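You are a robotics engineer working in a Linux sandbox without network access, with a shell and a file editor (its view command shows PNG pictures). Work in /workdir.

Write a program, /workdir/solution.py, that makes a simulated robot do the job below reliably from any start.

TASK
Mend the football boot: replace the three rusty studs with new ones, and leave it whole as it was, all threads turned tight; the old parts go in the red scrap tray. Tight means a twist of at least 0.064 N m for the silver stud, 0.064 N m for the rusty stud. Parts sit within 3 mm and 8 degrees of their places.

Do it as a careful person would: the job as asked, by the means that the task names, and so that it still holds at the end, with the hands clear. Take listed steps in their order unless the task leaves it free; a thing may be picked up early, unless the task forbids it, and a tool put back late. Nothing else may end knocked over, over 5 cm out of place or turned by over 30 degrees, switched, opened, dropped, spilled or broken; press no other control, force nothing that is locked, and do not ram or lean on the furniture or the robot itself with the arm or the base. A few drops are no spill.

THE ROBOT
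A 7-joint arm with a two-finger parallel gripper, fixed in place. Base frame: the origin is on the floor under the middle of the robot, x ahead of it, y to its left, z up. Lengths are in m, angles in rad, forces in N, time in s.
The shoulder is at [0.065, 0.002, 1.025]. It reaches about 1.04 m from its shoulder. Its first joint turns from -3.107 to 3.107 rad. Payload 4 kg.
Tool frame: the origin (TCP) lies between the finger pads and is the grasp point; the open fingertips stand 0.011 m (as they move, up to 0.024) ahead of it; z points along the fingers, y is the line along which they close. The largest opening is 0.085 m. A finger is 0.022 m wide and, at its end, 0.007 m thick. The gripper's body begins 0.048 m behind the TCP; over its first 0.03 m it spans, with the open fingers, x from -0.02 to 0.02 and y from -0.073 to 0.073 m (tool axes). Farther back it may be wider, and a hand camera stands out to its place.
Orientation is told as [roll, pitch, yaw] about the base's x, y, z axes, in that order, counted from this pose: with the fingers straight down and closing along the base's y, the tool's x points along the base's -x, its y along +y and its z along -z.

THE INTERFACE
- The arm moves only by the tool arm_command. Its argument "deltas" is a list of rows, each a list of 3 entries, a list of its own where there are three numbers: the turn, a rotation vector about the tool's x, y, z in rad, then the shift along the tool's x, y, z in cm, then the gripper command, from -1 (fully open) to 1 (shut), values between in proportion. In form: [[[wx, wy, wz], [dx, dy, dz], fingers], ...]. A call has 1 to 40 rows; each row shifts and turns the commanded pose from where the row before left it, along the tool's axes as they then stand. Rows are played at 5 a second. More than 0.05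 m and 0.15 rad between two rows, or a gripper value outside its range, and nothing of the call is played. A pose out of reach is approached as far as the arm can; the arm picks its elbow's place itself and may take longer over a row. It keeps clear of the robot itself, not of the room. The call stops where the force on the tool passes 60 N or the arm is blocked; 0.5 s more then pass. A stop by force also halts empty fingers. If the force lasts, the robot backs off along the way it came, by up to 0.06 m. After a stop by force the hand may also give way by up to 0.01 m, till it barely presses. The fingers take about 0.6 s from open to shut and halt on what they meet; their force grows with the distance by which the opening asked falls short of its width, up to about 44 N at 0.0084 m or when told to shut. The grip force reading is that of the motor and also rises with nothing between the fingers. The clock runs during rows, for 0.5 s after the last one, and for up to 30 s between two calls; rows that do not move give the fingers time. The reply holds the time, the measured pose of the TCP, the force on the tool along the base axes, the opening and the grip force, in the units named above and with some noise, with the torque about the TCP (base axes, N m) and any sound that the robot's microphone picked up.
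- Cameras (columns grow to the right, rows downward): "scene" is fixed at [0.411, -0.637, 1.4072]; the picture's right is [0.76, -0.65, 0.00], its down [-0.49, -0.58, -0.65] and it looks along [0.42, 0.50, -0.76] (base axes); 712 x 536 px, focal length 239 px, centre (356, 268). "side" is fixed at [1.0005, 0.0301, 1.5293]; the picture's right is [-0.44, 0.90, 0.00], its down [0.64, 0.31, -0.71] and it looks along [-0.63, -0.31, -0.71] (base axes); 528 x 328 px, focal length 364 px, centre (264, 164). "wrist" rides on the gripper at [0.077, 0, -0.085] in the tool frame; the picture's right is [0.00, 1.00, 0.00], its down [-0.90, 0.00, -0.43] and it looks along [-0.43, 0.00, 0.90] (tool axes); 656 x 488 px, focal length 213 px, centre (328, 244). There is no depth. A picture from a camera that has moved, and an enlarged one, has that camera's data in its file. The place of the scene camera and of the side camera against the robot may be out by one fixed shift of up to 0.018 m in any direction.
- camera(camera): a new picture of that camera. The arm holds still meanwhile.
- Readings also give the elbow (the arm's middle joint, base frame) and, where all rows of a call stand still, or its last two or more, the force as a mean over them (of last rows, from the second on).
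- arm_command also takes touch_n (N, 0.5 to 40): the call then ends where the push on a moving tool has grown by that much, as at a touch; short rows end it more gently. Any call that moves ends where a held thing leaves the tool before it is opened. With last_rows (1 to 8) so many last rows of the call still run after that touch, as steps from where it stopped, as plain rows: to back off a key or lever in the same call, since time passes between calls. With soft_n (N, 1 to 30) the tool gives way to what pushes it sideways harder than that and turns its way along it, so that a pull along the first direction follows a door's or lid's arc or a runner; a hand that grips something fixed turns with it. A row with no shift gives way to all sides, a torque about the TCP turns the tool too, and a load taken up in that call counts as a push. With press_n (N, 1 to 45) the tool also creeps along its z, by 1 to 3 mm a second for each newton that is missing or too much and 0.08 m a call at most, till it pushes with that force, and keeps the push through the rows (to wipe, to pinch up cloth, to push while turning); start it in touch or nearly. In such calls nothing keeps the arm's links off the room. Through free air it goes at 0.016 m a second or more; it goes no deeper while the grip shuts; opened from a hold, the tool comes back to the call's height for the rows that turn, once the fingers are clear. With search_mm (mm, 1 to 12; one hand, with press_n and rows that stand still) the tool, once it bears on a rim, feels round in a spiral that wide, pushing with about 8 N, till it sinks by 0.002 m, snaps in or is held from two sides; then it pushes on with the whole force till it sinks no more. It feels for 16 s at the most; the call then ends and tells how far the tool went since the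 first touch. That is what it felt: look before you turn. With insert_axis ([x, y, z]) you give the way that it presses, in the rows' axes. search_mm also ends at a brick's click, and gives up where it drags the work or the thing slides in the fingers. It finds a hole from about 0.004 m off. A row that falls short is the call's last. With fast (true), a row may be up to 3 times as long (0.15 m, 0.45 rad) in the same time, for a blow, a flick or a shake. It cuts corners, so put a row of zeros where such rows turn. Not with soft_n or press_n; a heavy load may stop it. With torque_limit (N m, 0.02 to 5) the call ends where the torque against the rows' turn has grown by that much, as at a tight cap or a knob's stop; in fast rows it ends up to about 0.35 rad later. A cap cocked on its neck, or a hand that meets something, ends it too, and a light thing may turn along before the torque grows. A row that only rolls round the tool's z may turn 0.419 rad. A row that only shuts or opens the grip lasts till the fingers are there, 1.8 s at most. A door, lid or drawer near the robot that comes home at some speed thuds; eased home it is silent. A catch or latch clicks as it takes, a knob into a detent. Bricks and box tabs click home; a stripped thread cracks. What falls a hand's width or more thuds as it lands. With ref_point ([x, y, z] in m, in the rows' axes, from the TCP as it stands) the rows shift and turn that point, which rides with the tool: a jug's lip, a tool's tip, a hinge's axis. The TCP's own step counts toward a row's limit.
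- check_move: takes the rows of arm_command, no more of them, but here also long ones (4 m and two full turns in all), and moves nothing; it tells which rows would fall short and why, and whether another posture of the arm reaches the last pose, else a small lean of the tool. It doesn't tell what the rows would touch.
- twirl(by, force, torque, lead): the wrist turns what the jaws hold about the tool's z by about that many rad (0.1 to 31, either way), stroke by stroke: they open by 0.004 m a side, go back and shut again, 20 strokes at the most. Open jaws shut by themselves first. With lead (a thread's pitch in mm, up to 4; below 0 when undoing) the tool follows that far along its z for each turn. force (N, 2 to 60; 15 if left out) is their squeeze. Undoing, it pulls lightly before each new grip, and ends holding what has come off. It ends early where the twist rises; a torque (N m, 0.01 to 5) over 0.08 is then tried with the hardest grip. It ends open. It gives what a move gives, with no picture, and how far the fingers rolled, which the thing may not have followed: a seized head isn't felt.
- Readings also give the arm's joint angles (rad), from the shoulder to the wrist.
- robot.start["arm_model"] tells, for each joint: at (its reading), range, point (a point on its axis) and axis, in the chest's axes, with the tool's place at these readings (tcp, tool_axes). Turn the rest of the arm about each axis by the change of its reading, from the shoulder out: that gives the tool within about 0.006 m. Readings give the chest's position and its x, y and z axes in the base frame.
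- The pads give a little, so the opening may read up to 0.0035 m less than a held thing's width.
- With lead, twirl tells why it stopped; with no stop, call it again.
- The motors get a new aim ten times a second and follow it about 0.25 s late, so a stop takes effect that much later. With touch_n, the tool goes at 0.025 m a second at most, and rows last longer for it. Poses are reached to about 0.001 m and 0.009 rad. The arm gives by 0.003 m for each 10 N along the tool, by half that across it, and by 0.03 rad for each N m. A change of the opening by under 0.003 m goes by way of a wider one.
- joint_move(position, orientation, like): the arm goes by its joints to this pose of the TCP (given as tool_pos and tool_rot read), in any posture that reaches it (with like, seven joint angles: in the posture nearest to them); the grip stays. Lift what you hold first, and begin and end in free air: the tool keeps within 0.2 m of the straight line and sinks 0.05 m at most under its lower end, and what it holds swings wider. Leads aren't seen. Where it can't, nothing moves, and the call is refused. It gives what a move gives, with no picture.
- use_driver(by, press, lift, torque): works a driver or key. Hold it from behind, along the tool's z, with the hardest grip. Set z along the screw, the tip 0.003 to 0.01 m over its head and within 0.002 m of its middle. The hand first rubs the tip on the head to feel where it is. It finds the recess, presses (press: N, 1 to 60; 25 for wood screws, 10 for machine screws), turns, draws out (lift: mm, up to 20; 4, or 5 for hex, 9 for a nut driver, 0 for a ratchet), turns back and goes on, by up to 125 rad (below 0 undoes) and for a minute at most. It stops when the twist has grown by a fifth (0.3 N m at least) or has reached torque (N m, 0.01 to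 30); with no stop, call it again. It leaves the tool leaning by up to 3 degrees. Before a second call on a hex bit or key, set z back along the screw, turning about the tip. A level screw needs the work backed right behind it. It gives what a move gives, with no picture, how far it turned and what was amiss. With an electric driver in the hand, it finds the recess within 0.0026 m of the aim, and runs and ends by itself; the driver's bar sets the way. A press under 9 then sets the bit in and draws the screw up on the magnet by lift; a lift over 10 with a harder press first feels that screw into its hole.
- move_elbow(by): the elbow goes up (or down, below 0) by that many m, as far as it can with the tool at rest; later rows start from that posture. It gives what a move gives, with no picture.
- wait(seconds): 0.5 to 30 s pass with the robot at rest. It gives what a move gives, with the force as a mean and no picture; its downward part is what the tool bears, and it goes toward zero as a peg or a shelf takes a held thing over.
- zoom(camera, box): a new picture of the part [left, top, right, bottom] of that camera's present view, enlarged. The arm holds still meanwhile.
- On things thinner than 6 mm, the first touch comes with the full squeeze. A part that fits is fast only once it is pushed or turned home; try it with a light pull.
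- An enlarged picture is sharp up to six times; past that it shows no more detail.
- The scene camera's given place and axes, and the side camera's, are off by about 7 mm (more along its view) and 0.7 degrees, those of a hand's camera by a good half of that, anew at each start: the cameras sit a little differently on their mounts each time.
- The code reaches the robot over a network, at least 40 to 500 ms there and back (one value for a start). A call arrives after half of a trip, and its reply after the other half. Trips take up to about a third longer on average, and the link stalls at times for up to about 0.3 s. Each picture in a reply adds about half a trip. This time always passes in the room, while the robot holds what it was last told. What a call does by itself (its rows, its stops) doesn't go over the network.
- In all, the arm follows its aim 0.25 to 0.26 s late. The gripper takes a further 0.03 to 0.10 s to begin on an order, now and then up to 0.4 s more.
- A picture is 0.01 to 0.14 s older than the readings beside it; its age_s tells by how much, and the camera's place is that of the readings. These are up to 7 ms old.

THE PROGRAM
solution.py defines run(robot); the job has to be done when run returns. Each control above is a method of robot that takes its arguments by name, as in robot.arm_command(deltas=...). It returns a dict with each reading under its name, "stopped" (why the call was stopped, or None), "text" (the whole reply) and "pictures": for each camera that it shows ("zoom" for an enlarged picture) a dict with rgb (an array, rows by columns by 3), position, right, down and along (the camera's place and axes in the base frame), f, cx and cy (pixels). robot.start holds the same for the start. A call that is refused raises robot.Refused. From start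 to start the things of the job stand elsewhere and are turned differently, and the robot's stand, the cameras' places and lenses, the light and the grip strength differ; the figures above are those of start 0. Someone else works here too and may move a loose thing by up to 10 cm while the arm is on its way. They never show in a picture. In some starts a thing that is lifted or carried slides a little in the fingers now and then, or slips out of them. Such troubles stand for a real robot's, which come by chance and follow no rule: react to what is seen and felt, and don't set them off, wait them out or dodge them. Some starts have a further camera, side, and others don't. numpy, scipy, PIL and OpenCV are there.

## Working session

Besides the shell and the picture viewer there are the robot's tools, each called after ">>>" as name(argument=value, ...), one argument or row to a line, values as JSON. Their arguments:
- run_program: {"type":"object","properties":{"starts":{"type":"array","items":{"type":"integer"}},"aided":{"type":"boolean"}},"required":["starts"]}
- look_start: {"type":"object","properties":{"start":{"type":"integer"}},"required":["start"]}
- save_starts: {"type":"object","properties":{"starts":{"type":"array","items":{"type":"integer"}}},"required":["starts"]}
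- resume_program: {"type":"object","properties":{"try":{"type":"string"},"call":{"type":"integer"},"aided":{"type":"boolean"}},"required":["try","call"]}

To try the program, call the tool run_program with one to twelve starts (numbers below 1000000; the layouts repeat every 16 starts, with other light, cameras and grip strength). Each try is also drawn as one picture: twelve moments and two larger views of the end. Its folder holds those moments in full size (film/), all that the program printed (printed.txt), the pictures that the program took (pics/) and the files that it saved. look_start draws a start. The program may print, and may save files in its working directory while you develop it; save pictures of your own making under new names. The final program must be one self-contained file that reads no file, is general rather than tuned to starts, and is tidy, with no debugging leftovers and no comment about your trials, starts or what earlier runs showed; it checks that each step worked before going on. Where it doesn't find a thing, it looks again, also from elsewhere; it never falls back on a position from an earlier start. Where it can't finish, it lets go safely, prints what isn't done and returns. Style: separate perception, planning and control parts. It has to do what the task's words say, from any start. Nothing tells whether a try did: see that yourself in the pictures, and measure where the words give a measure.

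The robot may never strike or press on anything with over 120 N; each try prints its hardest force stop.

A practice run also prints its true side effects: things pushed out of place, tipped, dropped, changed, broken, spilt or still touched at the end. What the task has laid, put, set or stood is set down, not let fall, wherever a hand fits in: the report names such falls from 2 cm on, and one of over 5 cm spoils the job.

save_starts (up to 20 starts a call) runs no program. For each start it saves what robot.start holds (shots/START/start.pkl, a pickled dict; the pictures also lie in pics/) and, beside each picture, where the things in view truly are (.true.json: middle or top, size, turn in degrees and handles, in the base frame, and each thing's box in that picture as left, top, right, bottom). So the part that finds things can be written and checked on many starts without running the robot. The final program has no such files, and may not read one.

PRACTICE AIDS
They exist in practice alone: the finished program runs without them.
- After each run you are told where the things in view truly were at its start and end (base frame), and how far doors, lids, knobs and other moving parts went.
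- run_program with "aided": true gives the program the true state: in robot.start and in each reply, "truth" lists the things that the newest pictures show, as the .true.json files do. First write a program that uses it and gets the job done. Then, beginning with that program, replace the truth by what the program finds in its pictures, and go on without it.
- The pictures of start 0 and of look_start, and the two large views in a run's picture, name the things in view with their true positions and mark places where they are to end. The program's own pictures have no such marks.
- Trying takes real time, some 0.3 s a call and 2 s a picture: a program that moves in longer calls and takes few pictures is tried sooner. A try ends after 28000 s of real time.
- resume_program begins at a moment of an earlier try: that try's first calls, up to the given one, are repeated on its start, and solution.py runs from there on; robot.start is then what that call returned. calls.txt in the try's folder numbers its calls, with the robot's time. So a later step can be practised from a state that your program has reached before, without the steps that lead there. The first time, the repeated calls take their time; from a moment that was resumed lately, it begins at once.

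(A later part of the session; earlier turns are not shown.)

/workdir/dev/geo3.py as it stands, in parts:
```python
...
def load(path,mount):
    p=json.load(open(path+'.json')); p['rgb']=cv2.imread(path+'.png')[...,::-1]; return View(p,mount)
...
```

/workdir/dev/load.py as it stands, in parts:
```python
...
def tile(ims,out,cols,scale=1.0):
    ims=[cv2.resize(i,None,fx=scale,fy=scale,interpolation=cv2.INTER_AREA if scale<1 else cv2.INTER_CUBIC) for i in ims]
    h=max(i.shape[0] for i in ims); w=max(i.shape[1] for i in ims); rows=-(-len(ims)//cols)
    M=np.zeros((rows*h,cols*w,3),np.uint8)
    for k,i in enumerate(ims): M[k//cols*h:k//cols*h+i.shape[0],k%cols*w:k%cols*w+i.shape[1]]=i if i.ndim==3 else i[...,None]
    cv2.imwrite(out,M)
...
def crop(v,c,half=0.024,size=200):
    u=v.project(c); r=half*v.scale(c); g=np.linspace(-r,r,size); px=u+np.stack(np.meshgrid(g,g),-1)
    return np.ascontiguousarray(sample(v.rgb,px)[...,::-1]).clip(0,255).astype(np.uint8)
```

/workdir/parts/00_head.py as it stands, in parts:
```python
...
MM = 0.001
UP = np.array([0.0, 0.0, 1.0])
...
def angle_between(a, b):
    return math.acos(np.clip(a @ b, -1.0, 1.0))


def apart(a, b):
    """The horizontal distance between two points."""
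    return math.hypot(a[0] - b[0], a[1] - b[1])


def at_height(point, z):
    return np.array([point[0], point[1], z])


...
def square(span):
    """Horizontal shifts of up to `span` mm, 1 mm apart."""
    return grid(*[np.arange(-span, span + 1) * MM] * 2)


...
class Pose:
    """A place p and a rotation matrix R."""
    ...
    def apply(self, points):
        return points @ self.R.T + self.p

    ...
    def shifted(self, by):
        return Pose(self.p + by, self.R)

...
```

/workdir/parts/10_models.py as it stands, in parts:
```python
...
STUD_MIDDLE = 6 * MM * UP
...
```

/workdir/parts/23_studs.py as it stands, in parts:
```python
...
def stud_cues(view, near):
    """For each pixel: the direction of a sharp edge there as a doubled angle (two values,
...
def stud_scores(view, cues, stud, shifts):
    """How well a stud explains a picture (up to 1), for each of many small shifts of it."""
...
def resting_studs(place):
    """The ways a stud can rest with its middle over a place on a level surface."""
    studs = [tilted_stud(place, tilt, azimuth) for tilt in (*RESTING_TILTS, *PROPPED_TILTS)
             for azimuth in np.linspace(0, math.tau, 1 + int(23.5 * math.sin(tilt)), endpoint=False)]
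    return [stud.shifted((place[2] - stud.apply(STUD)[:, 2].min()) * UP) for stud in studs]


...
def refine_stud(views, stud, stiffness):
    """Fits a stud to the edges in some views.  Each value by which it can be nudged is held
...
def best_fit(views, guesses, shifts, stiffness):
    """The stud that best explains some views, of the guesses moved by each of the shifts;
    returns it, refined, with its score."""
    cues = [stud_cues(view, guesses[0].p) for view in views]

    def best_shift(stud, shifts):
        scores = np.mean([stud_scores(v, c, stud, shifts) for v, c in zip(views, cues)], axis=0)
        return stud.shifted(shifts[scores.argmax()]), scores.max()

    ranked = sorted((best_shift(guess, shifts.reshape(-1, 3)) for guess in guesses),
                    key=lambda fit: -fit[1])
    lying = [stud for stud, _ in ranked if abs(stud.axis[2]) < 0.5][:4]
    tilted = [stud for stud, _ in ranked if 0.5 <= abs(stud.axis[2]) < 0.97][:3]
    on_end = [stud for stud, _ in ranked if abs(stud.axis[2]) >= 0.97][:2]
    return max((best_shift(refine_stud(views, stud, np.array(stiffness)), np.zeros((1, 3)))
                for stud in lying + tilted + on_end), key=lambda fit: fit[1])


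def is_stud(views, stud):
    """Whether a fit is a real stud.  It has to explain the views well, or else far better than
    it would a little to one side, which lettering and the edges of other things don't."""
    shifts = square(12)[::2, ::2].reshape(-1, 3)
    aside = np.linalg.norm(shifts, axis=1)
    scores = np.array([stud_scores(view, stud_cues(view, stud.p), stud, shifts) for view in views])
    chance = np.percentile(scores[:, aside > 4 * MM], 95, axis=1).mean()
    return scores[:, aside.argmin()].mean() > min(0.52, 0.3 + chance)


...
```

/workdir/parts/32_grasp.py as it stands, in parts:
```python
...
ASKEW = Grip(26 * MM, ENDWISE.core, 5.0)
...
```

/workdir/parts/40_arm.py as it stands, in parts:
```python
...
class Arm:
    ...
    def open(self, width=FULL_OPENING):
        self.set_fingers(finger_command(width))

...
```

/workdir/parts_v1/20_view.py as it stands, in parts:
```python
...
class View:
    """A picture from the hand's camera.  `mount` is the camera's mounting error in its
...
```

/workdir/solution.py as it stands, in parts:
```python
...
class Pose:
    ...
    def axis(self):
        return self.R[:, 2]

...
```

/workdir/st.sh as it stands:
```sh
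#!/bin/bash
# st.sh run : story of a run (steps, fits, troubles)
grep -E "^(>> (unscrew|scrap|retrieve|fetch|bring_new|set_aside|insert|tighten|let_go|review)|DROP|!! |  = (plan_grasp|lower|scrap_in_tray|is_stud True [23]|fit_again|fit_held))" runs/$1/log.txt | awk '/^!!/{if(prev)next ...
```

```bash
cd /workdir; grep -h "^DROP" runs/017*/log.txt | sed -e 's/\.[0-9]\([],]\)/\1/g; s/, / /g' | sort -k3,3 -k2,2 | cut -c6-130; cat v/t29.out
```

```text
rusty fast from [-190 -21 65] v [120 108 0] -> [('r' [-269 -31 -114] 90 0.08)]
rusty fast from [-255 -17 4] v [0 0 -157] -> [('r' [-242 -29 -114] 90 0.017)]
rusty fast from [-259 -22 65] v [92 85 0] -> [('r' [-301 -16 -113] 105 0.042)]
rusty fast from [-6 22 64] v [66 86 0] -> [('r' [-28 6 6] 110 0.027)]
rusty fast from [-61 -25 67] v [7 161 0] -> [('r' [-349 194 -872] 90 0.363)]
rusty fast from [-7 21 65] v [63 89 0] -> [('r' [33 -81 -118] 90 0.111)]
rusty fast from [33 -21 65] v [72 65 0] -> [('r' [-80 -496 -872] 90 0.488)]
rusty fast from [37 133 66] v [0 0 -159] -> [('r' [-2 177 -124] 114 0.06)]
rusty fast from [83 7 65] v [136 -75 0] -> [('r' [-8 0 6] 110 0.093)]
silver fast from [132 -25 61] v [81 57 0] -> [('s' [187 -100 -118] 90 0.093)]
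silver fast from [153 3 62] v [53 88 0] -> [('s' [109 -314 -869] 180 0.322)]
silver fast from [159 -26 66] v [161 54 0] -> [('s' [160 -18 -116] 63 0.008)]
silver fast from [164 112 -0] v [0 0 157] -> [('s' [166 113 -115] 0 0.002)]
silver fast from [178 -65 62] v [170 23 0] -> [('s' [157 -52 -118] 90 0.026)]
silver fast from [193 64 62] v [93 130 0] -> [('s' [149 40 -115] 177 0.05)]
silver fast from [5 -76 63] v [-6 -25 0] -> [('s' [-5 -125 -118] 90 0.05)]
silver fast from [53 -12 61] v [30 -14 0] -> [('s' [75 -44 -106] 90 0.039)]
silver fast from [98 -3 61] v [72 153 0] -> [('s' [45 -27 8] 21 0.058)]
rusty slow from [-140 -21 66] v [1 48 0] -> [('r' [-147 62 -118] 90 0.084)]
rusty slow from [-157 -2 66] v [-8 53 0] -> [('r' [-163 -4 -115] 0 0.006)]
rusty slow from [-157 -23 65] v [39 36 0] -> [('r' [-165 -21 -115] 0 0.008)]
rusty slow from [-160 -23 66] v [38 35 0] -> [('r' [-175 -15 -117] 38 0.016)]
rusty slow from [-173 -20 65] v [29 27 0] -> [('r' [-160 -16 -118] 90 0.013)]
rusty slow from [-18 22 65] v [-36 27 0] -> [('r' [-17 22 8] 0 0.001)]
rusty slow from [-190 -21 65] v [-36 40 0] -> [('r' [-222 -18 -111] 180 0.032)]
rusty slow from [-222 -19 2] v [0 0 -52] -> [('r' [-223 -19 -111] 0 0.001)]
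rusty slow from [-254 -19 34] v [0 0 -52] -> [('r' [-256 -37 -114] 90 0.018)]
rusty slow from [-255 -18 35] v [0 0 -52] -> [('r' [-252 -27 -113] 38 0.009)]
rusty slow from [-261 -17 65] v [19 24 -39] -> [('r' [-263 -18 -111] 0 0.002)]
rusty slow from [-61 -26 81] v [39 36 0] -> [('r' [-64 -25 8] 0 0.003)]
rusty slow from [-81 11 65] v [30 39 0] -> [('r' [-37 -13 6] 110 0.051)]
rusty slow from [15 26 66] v [31 40 0] -> [('r' [16 26 8] 0 0.001)]
rusty slow from [36 58 64] v [32 -33 0] -> [('r' [-7 189 -125] 114 0.138) ('r' [35 83 -117] 113 0.024)]
rusty slow from [60 -22 66] v [38 35 0] -> [('r' [62 -22 8] 0 0.001)]
silver slow from [-36 -85 62] v [7 -42 0] -> [('s' [-21 -83 -117] 38 0.015)]
silver slow from [-5 65 64] v [-24 -24 0] -> [('s' [-55 422 -132] 90 0.36)]
silver slow from [-62 -74 62] v [-26 -48 0] -> [('s' [-105 -52 -105] 110 0.048)]
silver slow from [154 -88 62] v [53 14 0] -> [('s' [241 -102 -118] 90 0.088)]
silver slow from [206 -86 30] v [0 0 53] -> [('s' [184 -82 -117] 110 0.023)]
```

```bash
cd /workdir; while pgrep -f "python3.13 dev/t29" >/dev/null; do sleep 10; done; cat v/t29.out
```

```text
FALSE 016_start36 [ 0.61  -0.499  0.773] 38
OFF 017_start51 [ 0.4 -0.9 -5.2] -62 110
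MISS 017_start52 {'name': 'rusty stud', 'centre': [0.732, -0.204, 0.768], 'size': [0.019, 0.019, 0.024], 'yaw': -51.0, 'tilt': 105, 'foot_top_z': [0.753, 0.782]}
MISS 017_start60 {'name': 'rusty stud', 'centre': [0.51, -0.48, 0.757], 'size': [0.019, 0.019, 0.024], 'yaw': 141.0, 'tilt': 114, 'foot_top_z': [0.741, 0.773]}
MISS 017_start60 {'name': 'rusty stud', 'centre': [0.413, -0.436, 0.764], 'size': [0.019, 0.019, 0.024], 'yaw': 2.0, 'tilt': 113, 'foot_top_z': [0.748, 0.781]}
MISS 017_start60 {'name': 'rusty stud', 'centre': [0.517, -0.485, 0.756], 'size': [0.019, 0.019, 0.024], 'yaw': 142.0, 'tilt': 114, 'foot_top_z': [0.74, 0.772]}
220 7.3s each [[ 0.9694  0.    ]
 [ 1.5363  0.5   ]
 [ 5.3081 62.1567]]
```

```bash
cd /workdir; cat > dev/t31.py <<'EOF'
__name__='x'
exec(open('/workdir/dev/t20.py').read())
ims=[]
for run,test in (('016_start36',lambda e:not e['true'] and apart(e['place'],[.61,-.499])<.002),('017_start51',lambda e:e['true']['tilt']==110),('017_start52',lambda e:e['true']['tilt']==105),('017_start53',lambda e:e['true']['tilt']==21),('017_start60',lambda e:e['true']['tilt'] in(38,113))):
  for e in pickle.load(open(f'/workdir/v/insp_{run}.pkl','rb')):
    if not test(e): continue
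    V=[View(p,m,Pose(*t),w) for p,m,t,w in e['views']]
    G=[s for z in e['levels'] for s in resting_studs(at_height(e['place'],z))]; cues=[stud_cues(v,G[0].p) for v in V]
    def bs(s,sh):
        sc=np.mean([stud_scores(v,c,s,sh) for v,c in zip(V,cues)],axis=0); return s.shifted(sh[sc.argmax()]),sc.max()
    R=sorted((bs(g,square(13).reshape(-1,3)) for g in G),key=lambda f:-f[1]); B=collections.defaultdict(list)
    for s,sc in R: B[round(math.degrees(angle_between(s.axis,UP)))].append((s,sc))
    o=[]
    for t,g in B.items():
        for s,sc in g[:3]:
            f,fs=bs(refine_stud(V,s,np.array((0.1,0.1,0.1,0.4,0.4))),np.zeros((1,3))); o.append((round(fs,2),t,round(sc,2),round(math.degrees(angle_between(f.axis,UP))),e['true'] and round(np.linalg.norm(f.apply(STUD_MIDDLE)-e['true']['centre'])/MM)))
    print(run,e['true'] and e['true']['tilt'],[tuple(map(lambda x:x and float(x),x)) for x in sorted(o,key=lambda x:-x[0])[:6]],flush=True)
    ims.append(np.vstack([crop(v,np.array(e['true']['centre']) if e['true'] else e['place'],size=130) for v in V[:2]]))
tile(ims,'v/a.png',10)
EOF
python3 dev/t31.py
```

```text
016_start36 None [(0.5, 38.0, 0.43, 37.0, None), (0.5, 38.0, 0.37, 34.0, None), (0.48, 63.0, 0.34, 58.0, None), (0.47, 63.0, 0.33, 61.0, None), (0.46, 38.0, 0.37, 34.0, None), (0.43, 20.0, 0.36, 25.0, None)]
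017_start51 110 [(0.76, 110.0, 0.72, 110.0, 0), (0.76, 110.0, 0.5, 109.0, 0), (0.75, 109.0, 0.35, 109.0, 0), (0.63, 90.0, 0.55, 99.0, 0), (0.59, 90.0, 0.53, 89.0, 0), (0.56, 135.0, 0.48, 128.0, 1.0)]
017_start51 110 [(0.53, 110.0, 0.49, 110.0, 1.0), (0.51, 110.0, 0.3, 111.0, 1.0), (0.48, 110.0, 0.37, 109.0, 1.0), (0.37, 90.0, 0.36, 90.0, 1.0), (0.36, 90.0, 0.26, 92.0, 1.0), (0.36, 135.0, 0.27, 125.0, 2.0)]
017_start51 110 [(0.63, 110.0, 0.4, 109.0, 1.0), (0.63, 110.0, 0.34, 109.0, 1.0), (0.63, 110.0, 0.33, 109.0, 1.0), (0.44, 90.0, 0.28, 99.0, 2.0), (0.43, 135.0, 0.37, 122.0, 2.0), (0.37, 63.0, 0.32, 70.0, 7.0)]
017_start51 110 [(0.47, 110.0, 0.35, 110.0, 1.0), (0.47, 110.0, 0.34, 110.0, 0), (0.44, 38.0, 0.39, 48.0, 5.0), (0.43, 63.0, 0.38, 57.0, 3.0), (0.43, 38.0, 0.38, 50.0, 5.0), (0.41, 63.0, 0.39, 61.0, 2.0)]
017_start52 105 [(0.54, 110.0, 0.36, 104.0, 1.0), (0.39, 135.0, 0.37, 131.0, 3.0), (0.39, 38.0, 0.36, 45.0, 4.0), (0.38, 63.0, 0.36, 65.0, 4.0), (0.36, 63.0, 0.36, 62.0, 2.0), (0.35, 135.0, 0.34, 136.0, 3.0)]
017_start53 21 [(0.68, 20.0, 0.56, 21.0, 1.0), (0.68, 20.0, 0.56, 21.0, 1.0), (0.68, 38.0, 0.5, 22.0, 1.0), (0.67, 38.0, 0.46, 23.0, 1.0), (0.55, 38.0, 0.42, 27.0, 2.0), (0.53, 0, 0.5, 3.0, 5.0)]
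017_start60 113 [(0.42, 110.0, 0.37, 112.0, 1.0), (0.42, 110.0, 0.36, 112.0, 1.0), (0.4, 38.0, 0.39, 43.0, 2.0), (0.38, 135.0, 0.37, 141.0, 3.0), (0.38, 135.0, 0.36, 134.0, 2.0), (0.37, 135.0, 0.36, 132.0, 2.0)]
017_start60 38 [(0.51, 38.0, 0.43, 38.0, 1.0), (0.51, 38.0, 0.39, 38.0, 1.0), (0.51, 63.0, 0.3, 39.0, 1.0), (0.51, 20.0, 0.24, 38.0, 1.0), (0.49, 63.0, 0.25, 43.0, 2.0), (0.48, 63.0, 0.23, 42.0, 2.0)]
```

View /workdir/v/a.png

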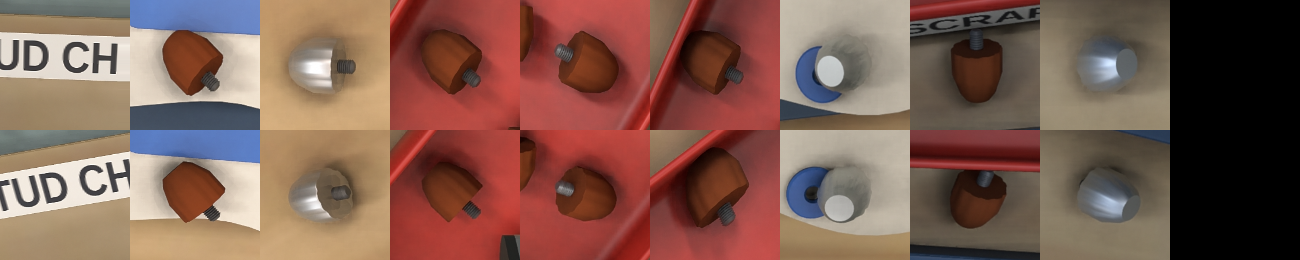

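```bash
cd /workdir; python3 - <<'EOF'
p='parts/23_studs.py'; s=open(p).read()
a=s.index('    ranked = sorted((best_shift(guess'); b=s.index('def is_stud')
s=s[:a]+'''    by_tilt = collections.defaultdict(list)
    for stud, _ in sorted((best_shift(guess, shifts.reshape(-1, 3)) for guess in guesses),
                          key=lambda fit: -fit[1]):
        by_tilt[round(stud.axis[2], 3)].append(stud)
    return max((best_shift(refine_stud(views, stud, np.array(stiffness)), np.zeros((1, 3)))
                for alike in list(by_tilt.values())[:6] for stud in alike[:2]), key=lambda fit: fit[1])


'''+s[b:]
open(p,'w').write(s)
EOF
sed -i 's/in_jaws(Pose(np.array(d\[.info.\]\[2\])\*MM,FINGERS_DOWN))/in_jaws(Pose(np.array(d["info"][2])*MM,FINGERS_DOWN),0.018)/' dev/t27.py; python3 dev/t27.py
cat > dev/t32.py <<'EOF'
__name__='x'
exec(open('/workdir/dev/t20.py').read())
out=[]
for f in sorted(glob.glob('/workdir/v/insp_*.pkl')):
    for k,e in enumerate(pickle.load(open(f,'rb'))):
        V=[View(p,m,Pose(*t),w) for p,m,t,w in e['views']]
        G=[s for z in e['levels'] for s in resting_studs(at_height(e['place'],z))]
        s,sc=best_fit(V,G,square(13),(0.1,0.1,0.1,0.4,0.4))
        out.append((f,k,s.p,s.R,sc))
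    pickle.dump(out,open('/workdir/v/refit.pkl','wb'))
print('done')
EOF
nohup python3 dev/t32.py > v/t32.out 2>&1 &
./mk.sh dev/rec.py dev/j1.py dev/d1.py; python3 -m pyflakes solution.py 2>/dev/null | head
```

```text
131
now [-0.8193  0.346  -0.1974  0.6881] [0.4917 0.4403 0.9192 0.0507] [1.8861 1.35   3.6389 0.794 ]
2166 solution.py
```

>>> run_program(
  starts=[62,63,64,65,66,69,70,72,76,77],
  aided=true,
)

```text
start 62: the program ran to its end; ended at 2857 s after 975 calls; force stops 0; side effects: boot old2 was dropped, not set down; boot old1 was dropped, not set down; picture: runs/018_start62/film.png
truly, at the start (base frame, m): silver stud middle [0.3, -0.564, 0.766], turned -162.0 degrees; silver stud middle [0.425, -0.649, 0.766], turned 90.0 degrees; silver stud middle [0.344, -0.67, 0.766], turned -65.0 degrees; silver stud middle [0.51, -0.472, 0.887], turned -135.0 degrees; silver stud middle [0.614, -0.312, 0.887], turned -135.0 degrees; silver stud middle [0.643, -0.34, 0.887], turned -135.0 degrees; rusty stud middle [0.515, -0.397, 0.887], turned -135.0 degrees; rusty stud middle [0.558, -0.44, 0.887], turned -135.0 degrees; rusty stud middle [0.481, -0.443, 0.887], turned -135.0 degrees; scrap tray top [0.728, -0.198, 0.758], turned -135.0 degrees
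truly, at the end (base frame, m): silver stud middle [0.547, -0.426, 0.887], turned -103.0 degrees; silver stud middle [0.47, -0.424, 0.887], turned -146.0 degrees; silver stud middle [0.507, -0.38, 0.887], turned 17.0 degrees; silver stud middle [0.496, -0.454, 0.887], turned -137.0 degrees; silver stud middle [0.612, -0.302, 0.887], turned -138.0 degrees; silver stud middle [0.638, -0.333, 0.887], turned -137.0 degrees; rusty stud middle [0.738, -0.201, 0.767], turned 166.0 degrees; rusty stud middle [1.033, -0.697, 0.75], turned -120.0 degrees; rusty stud middle [0.611, -0.438, 0.763], turned -112.0 degrees; scrap tray top [0.728, -0.198, 0.758], turned -135.0 degrees; football boot middle [0.554, -0.379, 0.817], turned -139.0 degrees; boot kit board middle [0.548, -0.378, 0.752], turned -135.0 degrees; red scrap tray middle [0.728, -0.198, 0.768], turned -135.0 degrees
scrap: a move was stopped: the held thing left the tool (test)
retrieve: the hand touched something on its way to a stud
retrieve: the hand touched something on its way to a stud
retrieve: the hand touched something on its way to a stud
retrieve: the hand touched something on its way to a stud
retrieve: the hand touched something on its way to a stud
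retrieve: the hand touched something on its way to a stud
retrieve: the hand touched something on its way to a stud
retrieve: the hand touched something on its way to a stud
scrap: a move was stopped: the held thing left the tool (test)
scrap: a move was stopped: the held thing left the tool (test)
retrieve: a stud lies where the hand can't get at it
retrieve: a stud lies where the hand can't get at it
retrieve: a stud lies where the hand can't get at it
retrieve: a stud lies where the hand can't get at it
retrieve: a stud lies where the hand can't get at it
retrieve: a stud lies where the hand can't get at it
retrieve: a stud lies where the hand can't get at it
retrieve: a stud lies where the hand can't get at it
set in: a move was stopped: the held thing left the tool (test)
fetch: a stud is no longer where it was seen
set in: a move was stopped: the held thing left the tool (test)
set in: a move was stopped: the held thing left the tool (test)
Not done - old studs not seen in the tray: 2

start 63: the program ran to its end; ended at 2941 s after 841 calls; force stops 0; side effects: none; picture: runs/018_start63/film.png
truly, at the start (base frame, m): silver stud middle [0.35, -0.306, 0.766], turned 178.0 degrees; silver stud middle [0.419, -0.513, 0.766], turned -56.0 degrees; silver stud middle [0.225, -0.455, 0.766], turned -161.0 degrees; silver stud middle [0.474, -0.365, 0.887], turned -135.0 degrees; silver stud middle [0.579, -0.206, 0.887], turned -135.0 degrees; silver stud middle [0.607, -0.234, 0.887], turned -135.0 degrees; rusty stud middle [0.48, -0.29, 0.887], turned -135.0 degrees; rusty stud middle [0.523, -0.334, 0.887], turned -135.0 degrees; rusty stud middle [0.446, -0.337, 0.887], turned -135.0 degrees; scrap tray top [0.693, -0.092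, 0.758], turned -135.0 degrees; football boot middle [0.527, -0.286, 0.817], turned -135.0 degrees; boot kit board middle [0.513, -0.272, 0.752], turned -135.0 degrees
truly, at the end (base frame, m): silver stud middle [0.473, -0.277, 0.887], turned -31.0 degrees; silver stud middle [0.514, -0.323, 0.887], turned -16.0 degrees; silver stud middle [0.437, -0.321, 0.887], turned -60.0 degrees; silver stud middle [0.463, -0.351, 0.887], turned -137.0 degrees; silver stud middle [0.577, -0.198, 0.887], turned -135.0 degrees; silver stud middle [0.604, -0.228, 0.887], turned -137.0 degrees; rusty stud middle [0.697, -0.094, 0.767], turned 88.0 degrees; rusty stud middle [0.716, -0.07, 0.768], turned -76.0 degrees; rusty stud middle [0.66, -0.1, 0.768], turned -98.0 degrees; scrap tray top [0.693, -0.092, 0.758], turned -135.0 degrees; football boot middle [0.52, -0.275, 0.817], turned -138.0 degrees; boot kit board middle [0.513, -0.272, 0.752], turned -135.0 degrees; red scrap tray middle [0.693, -0.092, 0.768], turned -135.0 degrees
scrap: a move was stopped: the held thing left the tool (test)
scrap: a move was stopped: the held thing left the tool (test)
scrap: a move was stopped: the held thing left the tool (test)
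retrieve: a rusty stud is not to be found
set in: a move was stopped: the held thing left the tool (test)
set in: a move was stopped: the held thing left the tool (test)
set in: a move was stopped: the held thing left the tool (test)
The boot is mended.

start 64: the program ran to its end; ended at 2235 s after 692 calls; force stops 0; side effects: none; picture: runs/018_start64/film.png
truly, at the start (base frame, m): silver stud middle [0.374, -0.445, 0.766], turned 108.0 degrees; silver stud middle [0.619, -0.475, 0.766], turned -112.0 degrees; silver stud middle [0.416, -0.664, 0.766], turned 81.0 degrees; silver stud middle [0.474, -0.507, 0.887], turned -135.0 degrees; silver stud middle [0.579, -0.347, 0.887], turned -135.0 degrees; silver stud middle [0.607, -0.375, 0.887], turned -135.0 degrees; rusty stud middle [0.48, -0.432, 0.887], turned -135.0 degrees; rusty stud middle [0.523, -0.475, 0.887], turned -135.0 degrees; rusty stud middle [0.446, -0.479, 0.887], turned -135.0 degrees; scrap tray top [0.693, -0.233, 0.758], turned -135.0 degrees
truly, at the end (base frame, m): silver stud middle [0.438, -0.465, 0.887], turned 151.0 degrees; silver stud middle [0.595, -0.467, 0.763], turned -1.0 degrees; silver stud middle [0.515, -0.465, 0.887], turned 94.0 degrees; silver stud middle [0.465, -0.495, 0.887], turned -135.0 degrees; silver stud middle [0.578, -0.34, 0.887], turned -138.0 degrees; silver stud middle [0.605, -0.37, 0.887], turned -137.0 degrees; rusty stud middle [0.695, -0.23, 0.767], turned -120.0 degrees; rusty stud middle [0.67, -0.257, 0.77], turned -91.0 degrees; rusty stud middle [0.717, -0.209, 0.767], turned -136.0 degrees; scrap tray top [0.693, -0.234, 0.758], turned -135.0 degrees; football boot middle [0.521, -0.418, 0.817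], turned -138.0 degrees; boot kit board middle [0.513, -0.414, 0.752], turned -135.0 degrees; red scrap tray middle [0.693, -0.234, 0.768], turned -135.0 degrees
scrap: a move was stopped: the held thing left the tool (test)
retrieve: the stud has slipped out of the fingers
scrap: a move was stopped: the held thing left the tool (test)
scrap: a move was stopped: the held thing left the tool (test)
set in: a move was stopped: the held thing left the tool (test)
set in: a move was stopped: the held thing left the tool (test)
fetch: a stud lies where the hand can't get at it
fetch: a stud lies where the hand can't get at it
set in: a move was stopped: stopped in row 10: the held thing left the tool; the commanded pose is now the measured one
fetch: a stud lies where the hand can't get at it
fetch: a stud lies where the hand can't get at it
fetch: a stud lies where the hand can't get at it
fetch: a stud lies where the hand can't get at it
fetch: a stud lies where the hand can't get at it
fetch: a stud lies where the hand can't get at it
fetch: a stud lies where the hand can't get at it
fetch: a stud lies where the hand can't get at it
fetch: a stud lies where the hand can't get at it
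fetch: a stud lies where the hand can't get at it
Not done - empty sockets: 1

start 65: the program ran to its end; ended at 2235 s after 701 calls; force stops 0; side effects: none; picture: runs/018_start65/film.png
truly, at the start (base frame, m): silver stud middle [0.141, -0.636, 0.752], turned -165.0 degrees; silver stud middle [0.196, -0.647, 0.766], turned 128.0 degrees; silver stud middle [0.317, -0.563, 0.766], turned 121.0 degrees; silver stud middle [0.368, -0.472, 0.887], turned -135.0 degrees; silver stud middle [0.473, -0.312, 0.887], turned -135.0 degrees; silver stud middle [0.501, -0.34, 0.887], turned -135.0 degrees; rusty stud middle [0.374, -0.397, 0.887], turned -135.0 degrees; rusty stud middle [0.417, -0.44, 0.887], turned -135.0 degrees; rusty stud middle [0.34, -0.443, 0.887], turned -135.0 degrees; scrap tray top [0.587, -0.198, 0.758], turned -135.0 degrees
truly, at the end (base frame, m): silver stud middle [0.408, -0.429, 0.887], turned -83.0 degrees; silver stud middle [0.368, -0.384, 0.887], turned 123.0 degrees; silver stud middle [0.331, -0.428, 0.887], turned 167.0 degrees; silver stud middle [0.358, -0.458, 0.887], turned -136.0 degrees; silver stud middle [0.471, -0.305, 0.887], turned -138.0 degrees; silver stud middle [0.498, -0.335, 0.887], turned -136.0 degrees; rusty stud middle [0.586, -0.199, 0.767], turned 74.0 degrees; rusty stud middle [0.618, -0.166, 0.768], turned 131.0 degrees; rusty stud middle [0.569, -0.222, 0.767], turned -42.0 degrees; scrap tray top [0.587, -0.198, 0.758], turned -135.0 degrees; football boot middle [0.414, -0.382, 0.817], turned -138.0 degrees; boot kit board middle [0.407, -0.378, 0.752], turned -135.0 degrees; red scrap tray middle [0.587, -0.198, 0.768], turned -135.0 degrees
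scrap: a move was stopped: the held thing left the tool (test)
scrap: a move was stopped: the held thing left the tool (test)
scrap: a move was stopped: the held thing left the tool (test)
set in: a move was stopped: the held thing left the tool (test)
set in: a move was stopped: the held thing left the tool (test)
fetch: the hand touched something on its way to a stud
fetch: a stud is no longer where it was seen
set in: a move was stopped: the held thing left the tool (test)
The boot is mended.

start 66: the program ran to its end; ended at 5388 s after 2041 calls; force stops 0; side effects: boot old1 was dropped, not set down; picture: runs/018_start66/film.png
truly, at the start (base frame, m): silver stud middle [0.744, 0.089, 0.766], turned -10.0 degrees; silver stud middle [0.64, -0.389, 0.752], turned -88.0 degrees; silver stud middle [0.498, -0.049, 0.766], turned 60.0 degrees; silver stud middle [0.644, -0.073, 0.887], turned -90.0 degrees; silver stud middle [0.605, 0.114, 0.887], turned -90.0 degrees; silver stud middle [0.645, 0.114, 0.887], turned -90.0 degrees; rusty stud middle [0.595, -0.016, 0.887], turned -90.0 degrees; rusty stud middle [0.656, -0.016, 0.887], turned -90.0 degrees; rusty stud middle [0.604, -0.073, 0.887], turned -90.0 degrees; scrap tray top [0.605, 0.275, 0.758], turned -90.0 degrees; football boot middle [0.625, 0.02, 0.817], turned -90.0 degrees; boot kit board middle [0.605, 0.02, 0.752], turned -90.0 degrees; red scrap tray middle [0.605, 0.275, 0.768], turned -90.0 degrees
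truly, at the end (base frame, m): silver stud middle [0.575, -0.008, 0.887], turned 46.0 degrees; silver stud middle [0.636, -0.014, 0.887], turned -66.0 degrees; silver stud middle [0.579, -0.066, 0.887], turned 1.0 degrees; silver stud middle [0.619, -0.069, 0.887], turned -94.0 degrees; silver stud middle [0.596, 0.12, 0.887], turned -94.0 degrees; silver stud middle [0.636, 0.117, 0.887], turned -93.0 degrees; rusty stud middle [0.597, 0.266, 0.767], turned 114.0 degrees; rusty stud middle [0.735, 0.091, 0.766], turned -68.0 degrees; rusty stud middle [0.609, 0.309, 0.767], turned -155.0 degrees; scrap tray top [0.605, 0.275, 0.758], turned -90.0 degrees; football boot middle [0.608, 0.025, 0.817], turned -95.0 degrees; boot kit board middle [0.605, 0.02, 0.752], turned -90.0 degrees; red scrap tray middle [0.605, 0.275, 0.768], turned -90.0 degrees
scrap: a move was stopped: the held thing left the tool (test)
scrap: a move was stopped: the held thing left the tool (test)
retrieve: a rusty stud is not to be found
retrieve: a rusty stud is not to be found
retrieve: a rusty stud is not to be found
scrap: a move was stopped: the held thing left the tool (test)
scrap: a move was stopped: stopped in row 15: the held thing left the tool; the commanded pose is now the measured one
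fetch: a stud is no longer where it was seen
set in: a move was stopped: the held thing left the tool (test)
set in: a move was stopped: stopped in row 33: the held thing left the tool; the commanded pose is now the measured one
fetch: a stud is no longer where it was seen
fetch: a stud is no longer where it was seen
fetch: the hand touched something on its way to a stud
fetch: the hand touched something on its way to a stud
fetch: the hand touched something on its way to a stud
set in: a move was stopped: the held thing left the tool (test)
fetch: the hand touched something on its way to a stud
fetch: the hand touched something on its way to a stud
fetch: the hand touched something on its way to a stud
fetch: the hand touched something on its way to a stud
fetch: the hand touched something on its way to a stud
fetch: a stud is no longer where it was seen
set in: a move was stopped: the held thing left the tool (test)
fetch: the stud has slipped out of the fingers
Not done - old studs not seen in the tray: 1

start 69: the program ran to its end; ended at 2898 s after 880 calls; force stops 0; side effects: sole filler l was pushed out of place; picture: runs/018_start69/film.png
truly, at the start (base frame, m): silver stud middle [0.409, -0.474, 0.766], turned 8.0 degrees; silver stud middle [0.132, -0.704, 0.749], turned 136.0 degrees; silver stud middle [0.178, -0.395, 0.766], turned -79.0 degrees; silver stud middle [0.298, -0.472, 0.887], turned -135.0 degrees; silver stud middle [0.402, -0.312, 0.887], turned -135.0 degrees; silver stud middle [0.431, -0.34, 0.887], turned -135.0 degrees; rusty stud middle [0.303, -0.397, 0.887], turned -135.0 degrees; rusty stud middle [0.346, -0.44, 0.887], turned -135.0 degrees; rusty stud middle [0.269, -0.443, 0.887], turned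 -135.0 degrees; scrap tray top [0.516, -0.198, 0.758], turned -135.0 degrees
truly, at the end (base frame, m): silver stud middle [0.334, -0.424, 0.887], turned -15.0 degrees; silver stud middle [0.294, -0.377, 0.887], turned -122.0 degrees; silver stud middle [0.257, -0.421, 0.887], turned -161.0 degrees; silver stud middle [0.283, -0.452, 0.887], turned -139.0 degrees; silver stud middle [0.4, -0.301, 0.887], turned -139.0 degrees; silver stud middle [0.426, -0.332, 0.887], turned -138.0 degrees; rusty stud middle [0.518, -0.196, 0.767], turned -120.0 degrees; rusty stud middle [0.541, -0.175, 0.767], turned -45.0 degrees; rusty stud middle [0.492, -0.22, 0.767], turned 136.0 degrees; scrap tray top [0.516, -0.198, 0.758], turned -135.0 degrees; football boot middle [0.341, -0.377, 0.817], turned -140.0 degrees; boot kit board middle [0.336, -0.378, 0.752], turned -135.0 degrees; red scrap tray middle [0.516, -0.198, 0.768], turned -135.0 degrees
scrap: a move was stopped: the held thing left the tool (test)
scrap: a move was stopped: the held thing left the tool (test)
scrap: a move was stopped: the held thing left the tool (test)
retrieve: a stud is no longer where it was seen
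set in: a move was stopped: the held thing left the tool (test)
fetch: the hand touched something on its way to a stud
set in: a move was stopped: the held thing left the tool (test)
set in: a move was stopped: the held thing left the tool (test)
The boot is mended.

start 70: the program ran to its end; ended at 2344 s after 717 calls; force stops 0; side effects: none; picture: runs/018_start70/film.png
truly, at the start (base frame, m): silver stud middle [0.697, 0.167, 0.752], turned -86.0 degrees; silver stud middle [0.689, 0.112, 0.749], turned 21.0 degrees; silver stud middle [0.496, 0.439, 0.766], turned 63.0 degrees; silver stud middle [0.472, 0.368, 0.887], turned -45.0 degrees; silver stud middle [0.312, 0.473, 0.887], turned -45.0 degrees; silver stud middle [0.34, 0.501, 0.887], turned -45.0 degrees; rusty stud middle [0.397, 0.374, 0.887], turned -45.0 degrees; rusty stud middle [0.44, 0.417, 0.887], turned -45.0 degrees; rusty stud middle [0.443, 0.34, 0.887], turned -45.0 degrees; scrap tray top [0.198, 0.587, 0.758], turned -45.0 degrees; football boot middle [0.392, 0.421, 0.817], turned -45.0 degrees; boot kit board middle [0.378, 0.407, 0.752], turned -45.0 degrees
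truly, at the end (base frame, m): silver stud middle [0.429, 0.408, 0.887], turned -40.0 degrees; silver stud middle [0.428, 0.331, 0.887], turned 47.0 degrees; silver stud middle [0.383, 0.368, 0.887], turned -132.0 degrees; silver stud middle [0.458, 0.358, 0.887], turned -47.0 degrees; silver stud middle [0.304, 0.471, 0.887], turned -47.0 degrees; silver stud middle [0.334, 0.498, 0.887], turned -47.0 degrees; rusty stud middle [0.193, 0.575, 0.767], turned -23.0 degrees; rusty stud middle [0.209, 0.598, 0.767], turned -44.0 degrees; rusty stud middle [0.184, 0.611, 0.767], turned -135.0 degrees; scrap tray top [0.198, 0.587, 0.758], turned -45.0 degrees; football boot middle [0.382, 0.415, 0.817], turned -48.0 degrees; boot kit board middle [0.378, 0.407, 0.752], turned -45.0 degrees; red scrap tray middle [0.198, 0.587, 0.768], turned -45.0 degrees
scrap: a move was stopped: the held thing left the tool (test)
scrap: a move was stopped: the held thing left the tool (test)
scrap: a move was stopped: the held thing left the tool (test)
set in: a move was stopped: the held thing left the tool (test)
set in: a move was stopped: the held thing left the tool (test)
fetch: the stud has slipped out of the fingers
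set in: a move was stopped: the held thing left the tool (test)
set in: a move was stopped: stopped in row 13: the held thing left the tool; the commanded pose is now the measured one
The boot is mended.

start 72: the program ran to its end; ended at 2240 s after 675 calls; force stops 0; side effects: none; picture: runs/018_start72/film.png
truly, at the start (base frame, m): silver stud middle [0.356, -0.347, 0.766], turned 166.0 degrees; silver stud middle [0.462, -0.288, 0.766], turned 2.0 degrees; silver stud middle [0.349, -0.586, 0.766], turned 159.0 degrees; silver stud middle [0.439, -0.472, 0.887], turned -135.0 degrees; silver stud middle [0.544, -0.312, 0.887], turned -135.0 degrees; silver stud middle [0.572, -0.34, 0.887], turned -135.0 degrees; rusty stud middle [0.445, -0.397, 0.887], turned -135.0 degrees; rusty stud middle [0.488, -0.44, 0.887], turned -135.0 degrees; rusty stud middle [0.411, -0.443, 0.887], turned -135.0 degrees; scrap tray top [0.658, -0.198, 0.758], turned -135.0 degrees
truly, at the end (base frame, m): silver stud middle [0.476, -0.424, 0.887], turned -56.0 degrees; silver stud middle [0.436, -0.377, 0.887], turned -163.0 degrees; silver stud middle [0.398, -0.421, 0.887], turned 32.0 degrees; silver stud middle [0.424, -0.451, 0.887], turned -139.0 degrees; silver stud middle [0.542, -0.301, 0.887], turned -137.0 degrees; silver stud middle [0.568, -0.332, 0.887], turned -138.0 degrees; rusty stud middle [0.643, -0.194, 0.768], turned -44.0 degrees; rusty stud middle [0.686, -0.217, 0.767], turned -107.0 degrees; rusty stud middle [0.68, -0.174, 0.77], turned 147.0 degrees; scrap tray top [0.658, -0.198, 0.758], turned -135.0 degrees; football boot middle [0.483, -0.377, 0.817], turned -140.0 degrees; boot kit board middle [0.477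, -0.378, 0.752], turned -135.0 degrees; red scrap tray middle [0.658, -0.198, 0.768], turned -135.0 degrees
scrap: a move was stopped: the held thing left the tool (test)
scrap: a move was stopped: the held thing left the tool (test)
scrap: a move was stopped: the held thing left the tool (test)
set in: a move was stopped: the held thing left the tool (test)
set in: a move was stopped: the held thing left the tool (test)
set in: a move was stopped: the held thing left the tool (test)
The boot is mended.

start 76: the program ran to its end; ended at 2277 s after 624 calls; force stops 0; side effects: none; picture: runs/018_start76/film.png
truly, at the start (base frame, m): silver stud middle [0.342, -0.225, 0.766], turned -154.0 degrees; silver stud middle [0.146, -0.438, 0.766], turned 56.0 degrees; silver stud middle [0.208, -0.624, 0.766], turned -7.0 degrees; silver stud middle [0.333, -0.436, 0.887], turned -135.0 degrees; silver stud middle [0.438, -0.276, 0.887], turned -135.0 degrees; silver stud middle [0.466, -0.305, 0.887], turned -135.0 degrees; rusty stud middle [0.339, -0.361, 0.887], turned -135.0 degrees; rusty stud middle [0.382, -0.404, 0.887], turned -135.0 degrees; rusty stud middle [0.305, -0.408, 0.887], turned -135.0 degrees; scrap tray top [0.45, -0.475, 0.758], turned -136.0 degrees; football boot middle [0.385, -0.357, 0.817], turned -135.0 degrees
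truly, at the end (base frame, m): silver stud middle [0.293, -0.39, 0.887], turned 43.0 degrees; silver stud middle [0.33, -0.346, 0.887], turned 78.0 degrees; silver stud middle [0.37, -0.392, 0.887], turned 25.0 degrees; silver stud middle [0.319, -0.42, 0.887], turned -138.0 degrees; silver stud middle [0.434, -0.268, 0.887], turned -139.0 degrees; silver stud middle [0.461, -0.298, 0.887], turned -139.0 degrees; rusty stud middle [0.466, -0.529, 0.756], turned 115.0 degrees; rusty stud middle [0.485, -0.508, 0.756], turned 111.0 degrees; rusty stud middle [0.47, -0.496, 0.764], turned -5.0 degrees; scrap tray top [0.454, -0.48, 0.757], turned -135.0 degrees; football boot middle [0.377, -0.345, 0.817], turned -139.0 degrees; boot kit board middle [0.371, -0.343, 0.752], turned -135.0 degrees; red scrap tray middle [0.455, -0.482, 0.767], turned -135.0 degrees
scrap: a move was stopped: the held thing left the tool (test)
scrap: a move was stopped: the held thing left the tool (test)
scrap: a move was stopped: the held thing left the tool (test)
set in: a move was stopped: the held thing left the tool (test)
set in: a move was stopped: the held thing left the tool (test)
set in: a move was stopped: the held thing left the tool (test)
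The boot is mended.

start 77: the program ran to its end; ended at 2196 s after 714 calls; force stops 0; side effects: boot stud0 on the floor; boot old2 was dropped, not set down; boot old1 was dropped, not set down; boot old0 was dropped, not set down; picture: runs/018_start77/film.png
truly, at the start (base frame, m): silver stud middle [0.382, -0.473, 0.766], turned -83.0 degrees; silver stud middle [0.276, -0.568, 0.766], turned 17.0 degrees; silver stud middle [0.263, -0.67, 0.766], turned -154.0 degrees; silver stud middle [0.474, -0.578, 0.887], turned -135.0 degrees; silver stud middle [0.579, -0.418, 0.887], turned -135.0 degrees; silver stud middle [0.607, -0.446, 0.887], turned -135.0 degrees; rusty stud middle [0.48, -0.503, 0.887], turned -135.0 degrees; rusty stud middle [0.523, -0.546, 0.887], turned -135.0 degrees; rusty stud middle [0.446, -0.549, 0.887], turned -135.0 degrees; scrap tray top [0.693, -0.304, 0.758], turned -135.0 degrees
truly, at the end (base frame, m): silver stud middle [0.195, -0.631, 0.01], turned 37.0 degrees; silver stud middle [0.51, -0.53, 0.887], turned 50.0 degrees; silver stud middle [0.271, -0.667, 0.763], turned -70.0 degrees; silver stud middle [0.459, -0.558, 0.887], turned -140.0 degrees; silver stud middle [0.576, -0.407, 0.887], turned -140.0 degrees; silver stud middle [0.602, -0.437, 0.887], turned -140.0 degrees; rusty stud middle [0.636, -0.499, 0.763], turned -135.0 degrees; rusty stud middle [0.588, -0.527, 0.764], turned -171.0 degrees; rusty stud middle [0.527, -0.498, 0.778], turned -75.0 degrees; scrap tray top [0.693, -0.304, 0.758], turned -135.0 degrees; boot kit board middle [0.513, -0.484, 0.752], turned -135.0 degrees; football boot middle [0.518, -0.483, 0.817], turned -140.0 degrees; black heel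 top piece middle [0.283, -0.859, 0.759], turned -45.0 degrees
scrap: a move was stopped: the held thing left the tool (test)
retrieve: a stud lies where the hand can't get at it
retrieve: a stud lies where the hand can't get at it
retrieve: a stud lies where the hand can't get at it
retrieve: a stud lies where the hand can't get at it
retrieve: a stud lies where the hand can't get at it
retrieve: a stud lies where the hand can't get at it
retrieve: a stud lies where the hand can't get at it
retrieve: a stud lies where the hand can't get at it
scrap: a move was stopped: the held thing left the tool (test)
retrieve: a stud lies where the hand can't get at it
retrieve: a stud lies where the hand can't get at it
retrieve: a stud lies where the hand can't get at it
retrieve: a stud lies where the hand can't get at it
retrieve: a stud lies where the hand can't get at it
retrieve: a stud lies where the hand can't get at it
retrieve: a stud lies where the hand can't get at it
retrieve: a stud lies where the hand can't get at it
scrap: a move was stopped: the held thing left the tool (test)
retrieve: a stud lies where the hand can't get at it
retrieve: a stud lies where the hand can't get at it
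retrieve: a stud lies where the hand can't get at it
retrieve: a stud lies where the hand can't get at it
retrieve: a stud lies where the hand can't get at it
retrieve: a stud lies where the hand can't get at it
retrieve: a stud lies where the hand can't get at it
retrieve: a stud lies where the hand can't get at it
set in: a move was stopped: the held thing left the tool (test)
set in: a move was stopped: the held thing left the tool (test)
fetch: the hand touched something on its way to a stud
fetch: the hand touched something on its way to a stud
set in: there is no room to set a stud down
set in: there is no room to set a stud down
set in: there is no room to set a stud down
set in: there is no room to set a stud down
set in: there is no room to set a stud down
set in: there is no room to set a stud down
set in: there is no room to set a stud down
let go: there is no room to set a stud down
Not done - empty sockets: 2; studs not found tight: 3; old studs not seen in the tray: 3
```

```bash
cd /workdir; cat v/t32.out
for s in 62 64 66 77 76; do echo "== $s"; grep -h "^DROP" runs/018_start$s/log.txt | sed -e 's/\.[0-9]\([],]\)/\1/g; s/, / /g; s/ v \[[^]]*\]//' | cut -c6-130; done; ./st.sh 018_start62 150 | sed -n 5,30p
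```

```text
done
== 62
rusty slow from [-101 137 55] -> [('r' [-13 141 -132] 90 0.088)]
rusty fast from [-59 111 66] -> [('r' [-129 550 -131] 110 0.445)]
rusty slow from [0 43 64] -> [('r' [-3 76 -118] 90 0.033)]
silver slow from [296 72 63] -> [('s' [266 124 -118] 90 0.061) ('s' [282 87 -118] 90 0.021)]
silver fast from [145 34 61] -> [('s' [162 57 -118] 90 0.029)]
silver slow from [185 58 61] -> [('s' [271 1 -108] 90 0.103)]
== 64
rusty fast from [-115 125 -52] -> [('r' [-114 115 -118] 90 0.01)]
rusty fast from [19 39 64] -> [('r' [18 40 8] 0 0.001)]
rusty slow from [-134 137 18] -> [('r' [-103 215 -132] 90 0.084)]
silver slow from [126 -92 52] -> [('s' [107 -86 -118] 90 0.02)]
silver fast from [-33 99 50] -> [('s' [-21 84 -118] 90 0.019)]
== 66
rusty slow from [-76 115 65] -> [('r' [-195 108 -117] 38 0.12)]
rusty fast from [-41 89 64] -> [('r' [-71 114 -115] 180 0.039)]
rusty fast from [71 1 65] -> [('r' [73 31 5] 90 0.03)]
silver fast from [49 -7 61] -> [('s' [33 -12 5] 90 0.016)]
silver slow from [116 -91 63] -> [('s' [140 -61 -114] 170 0.038)]
silver fast from [-242 -128 41] -> [('s' [-292 -161 -118] 90 0.06)]
== 77
rusty slow from [-76 114 66] -> [('r' [-76 77 -118] 90 0.037)]
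rusty slow from [-12 76 67] -> [('r' [-24 73 -117] 38 0.012)]
rusty fast from [0 48 63] -> [('r' [2 16 -103] 180 0.032)]
silver slow from [96 -103 -34] -> [('s' [66 -121 -115] 180 0.035)]
silver slow from [327 -29 0] -> [('s' [306 -21 -118] 90 0.022)]
== 76
rusty fast from [-174 73 -22] -> [('r' [-174 74 -115] 0 0.001)]
rusty fast from [-177 130 -23] -> [('r' [-178 130 -115] 0 0.001)]
rusty fast from [191 97 68] -> [('r' [196 100 -115] 0 0.005)]
silver slow from [-42 -86 62] -> [('s' [-39 -84 -115] 0 0.004)]
silver fast from [233 -92 29] -> [('s' [254 -82 -117] 110 0.024)]
silver slow from [212 -45 62] -> [('s' [255 -80 -117] 110 0.056)]
>> unscrew [2]
fit_held 0.73 p [-1 -0 24] was [0 0 23] slant 0.005 was 0.000 [512 -393 928] tilt 0.5 true r d=[-1 0 -0] tilt 1
>> scrap
DROP rusty slow from [-101 137 55] v [0 -0 -49] -> [('r' [-13 141 -132] 90 0.088)]
!! scrap a move was stopped: the held thing left the tool (test)
>> retrieve
scrap_in_tray
is_stud True 3 0.76 chance 0.14 [669 -482 750] tilt 90.0 true r d=[-0 0 1] tilt 90
plan_grasp  lean 0.16 held [-4 -0 18] clear 22 step -14 spare 7
fit_again 0.74 moved [0 -0 0] [669 -482 750] tilt 90.0 true r d=[-0 0 1] tilt 90
!! pick_up the hand touched something on its way to a stud
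>> retrieve
scrap_in_tray
is_stud True 3 0.76 chance 0.14 [669 -482 750] tilt 89.4 true r d=[-0 0 1] tilt 90
plan_grasp  lean 0.16 held [4 0 18] clear 21 step -14 spare 7
fit_again 0.59 moved [0 -0 0] [669 -483 750] tilt 90.0 true r d=[-0 -0 1] tilt 90
!! pick_up the hand touched something on its way to a stud
>> retrieve
scrap_in_tray
is_stud True 3 0.77 chance 0.14 [669 -483 750] tilt 89.0 true r d=[-0 0 1] tilt 90
plan_grasp END lean 0.20 held [0 6 18] clear 23 step -15 spare 19
fit_again 0.66 moved [-0 0 0] [669 -482 750] tilt 90.0 true r d=[-0 0 1] tilt 90
!! pick_up the hand touched something on its way to a stud
>> retrieve
scrap_in_tray
is_stud True 3 0.76 chance 0.14 [669 -482 750] tilt 89.0 true r d=[-0 0 1] tilt 90
```

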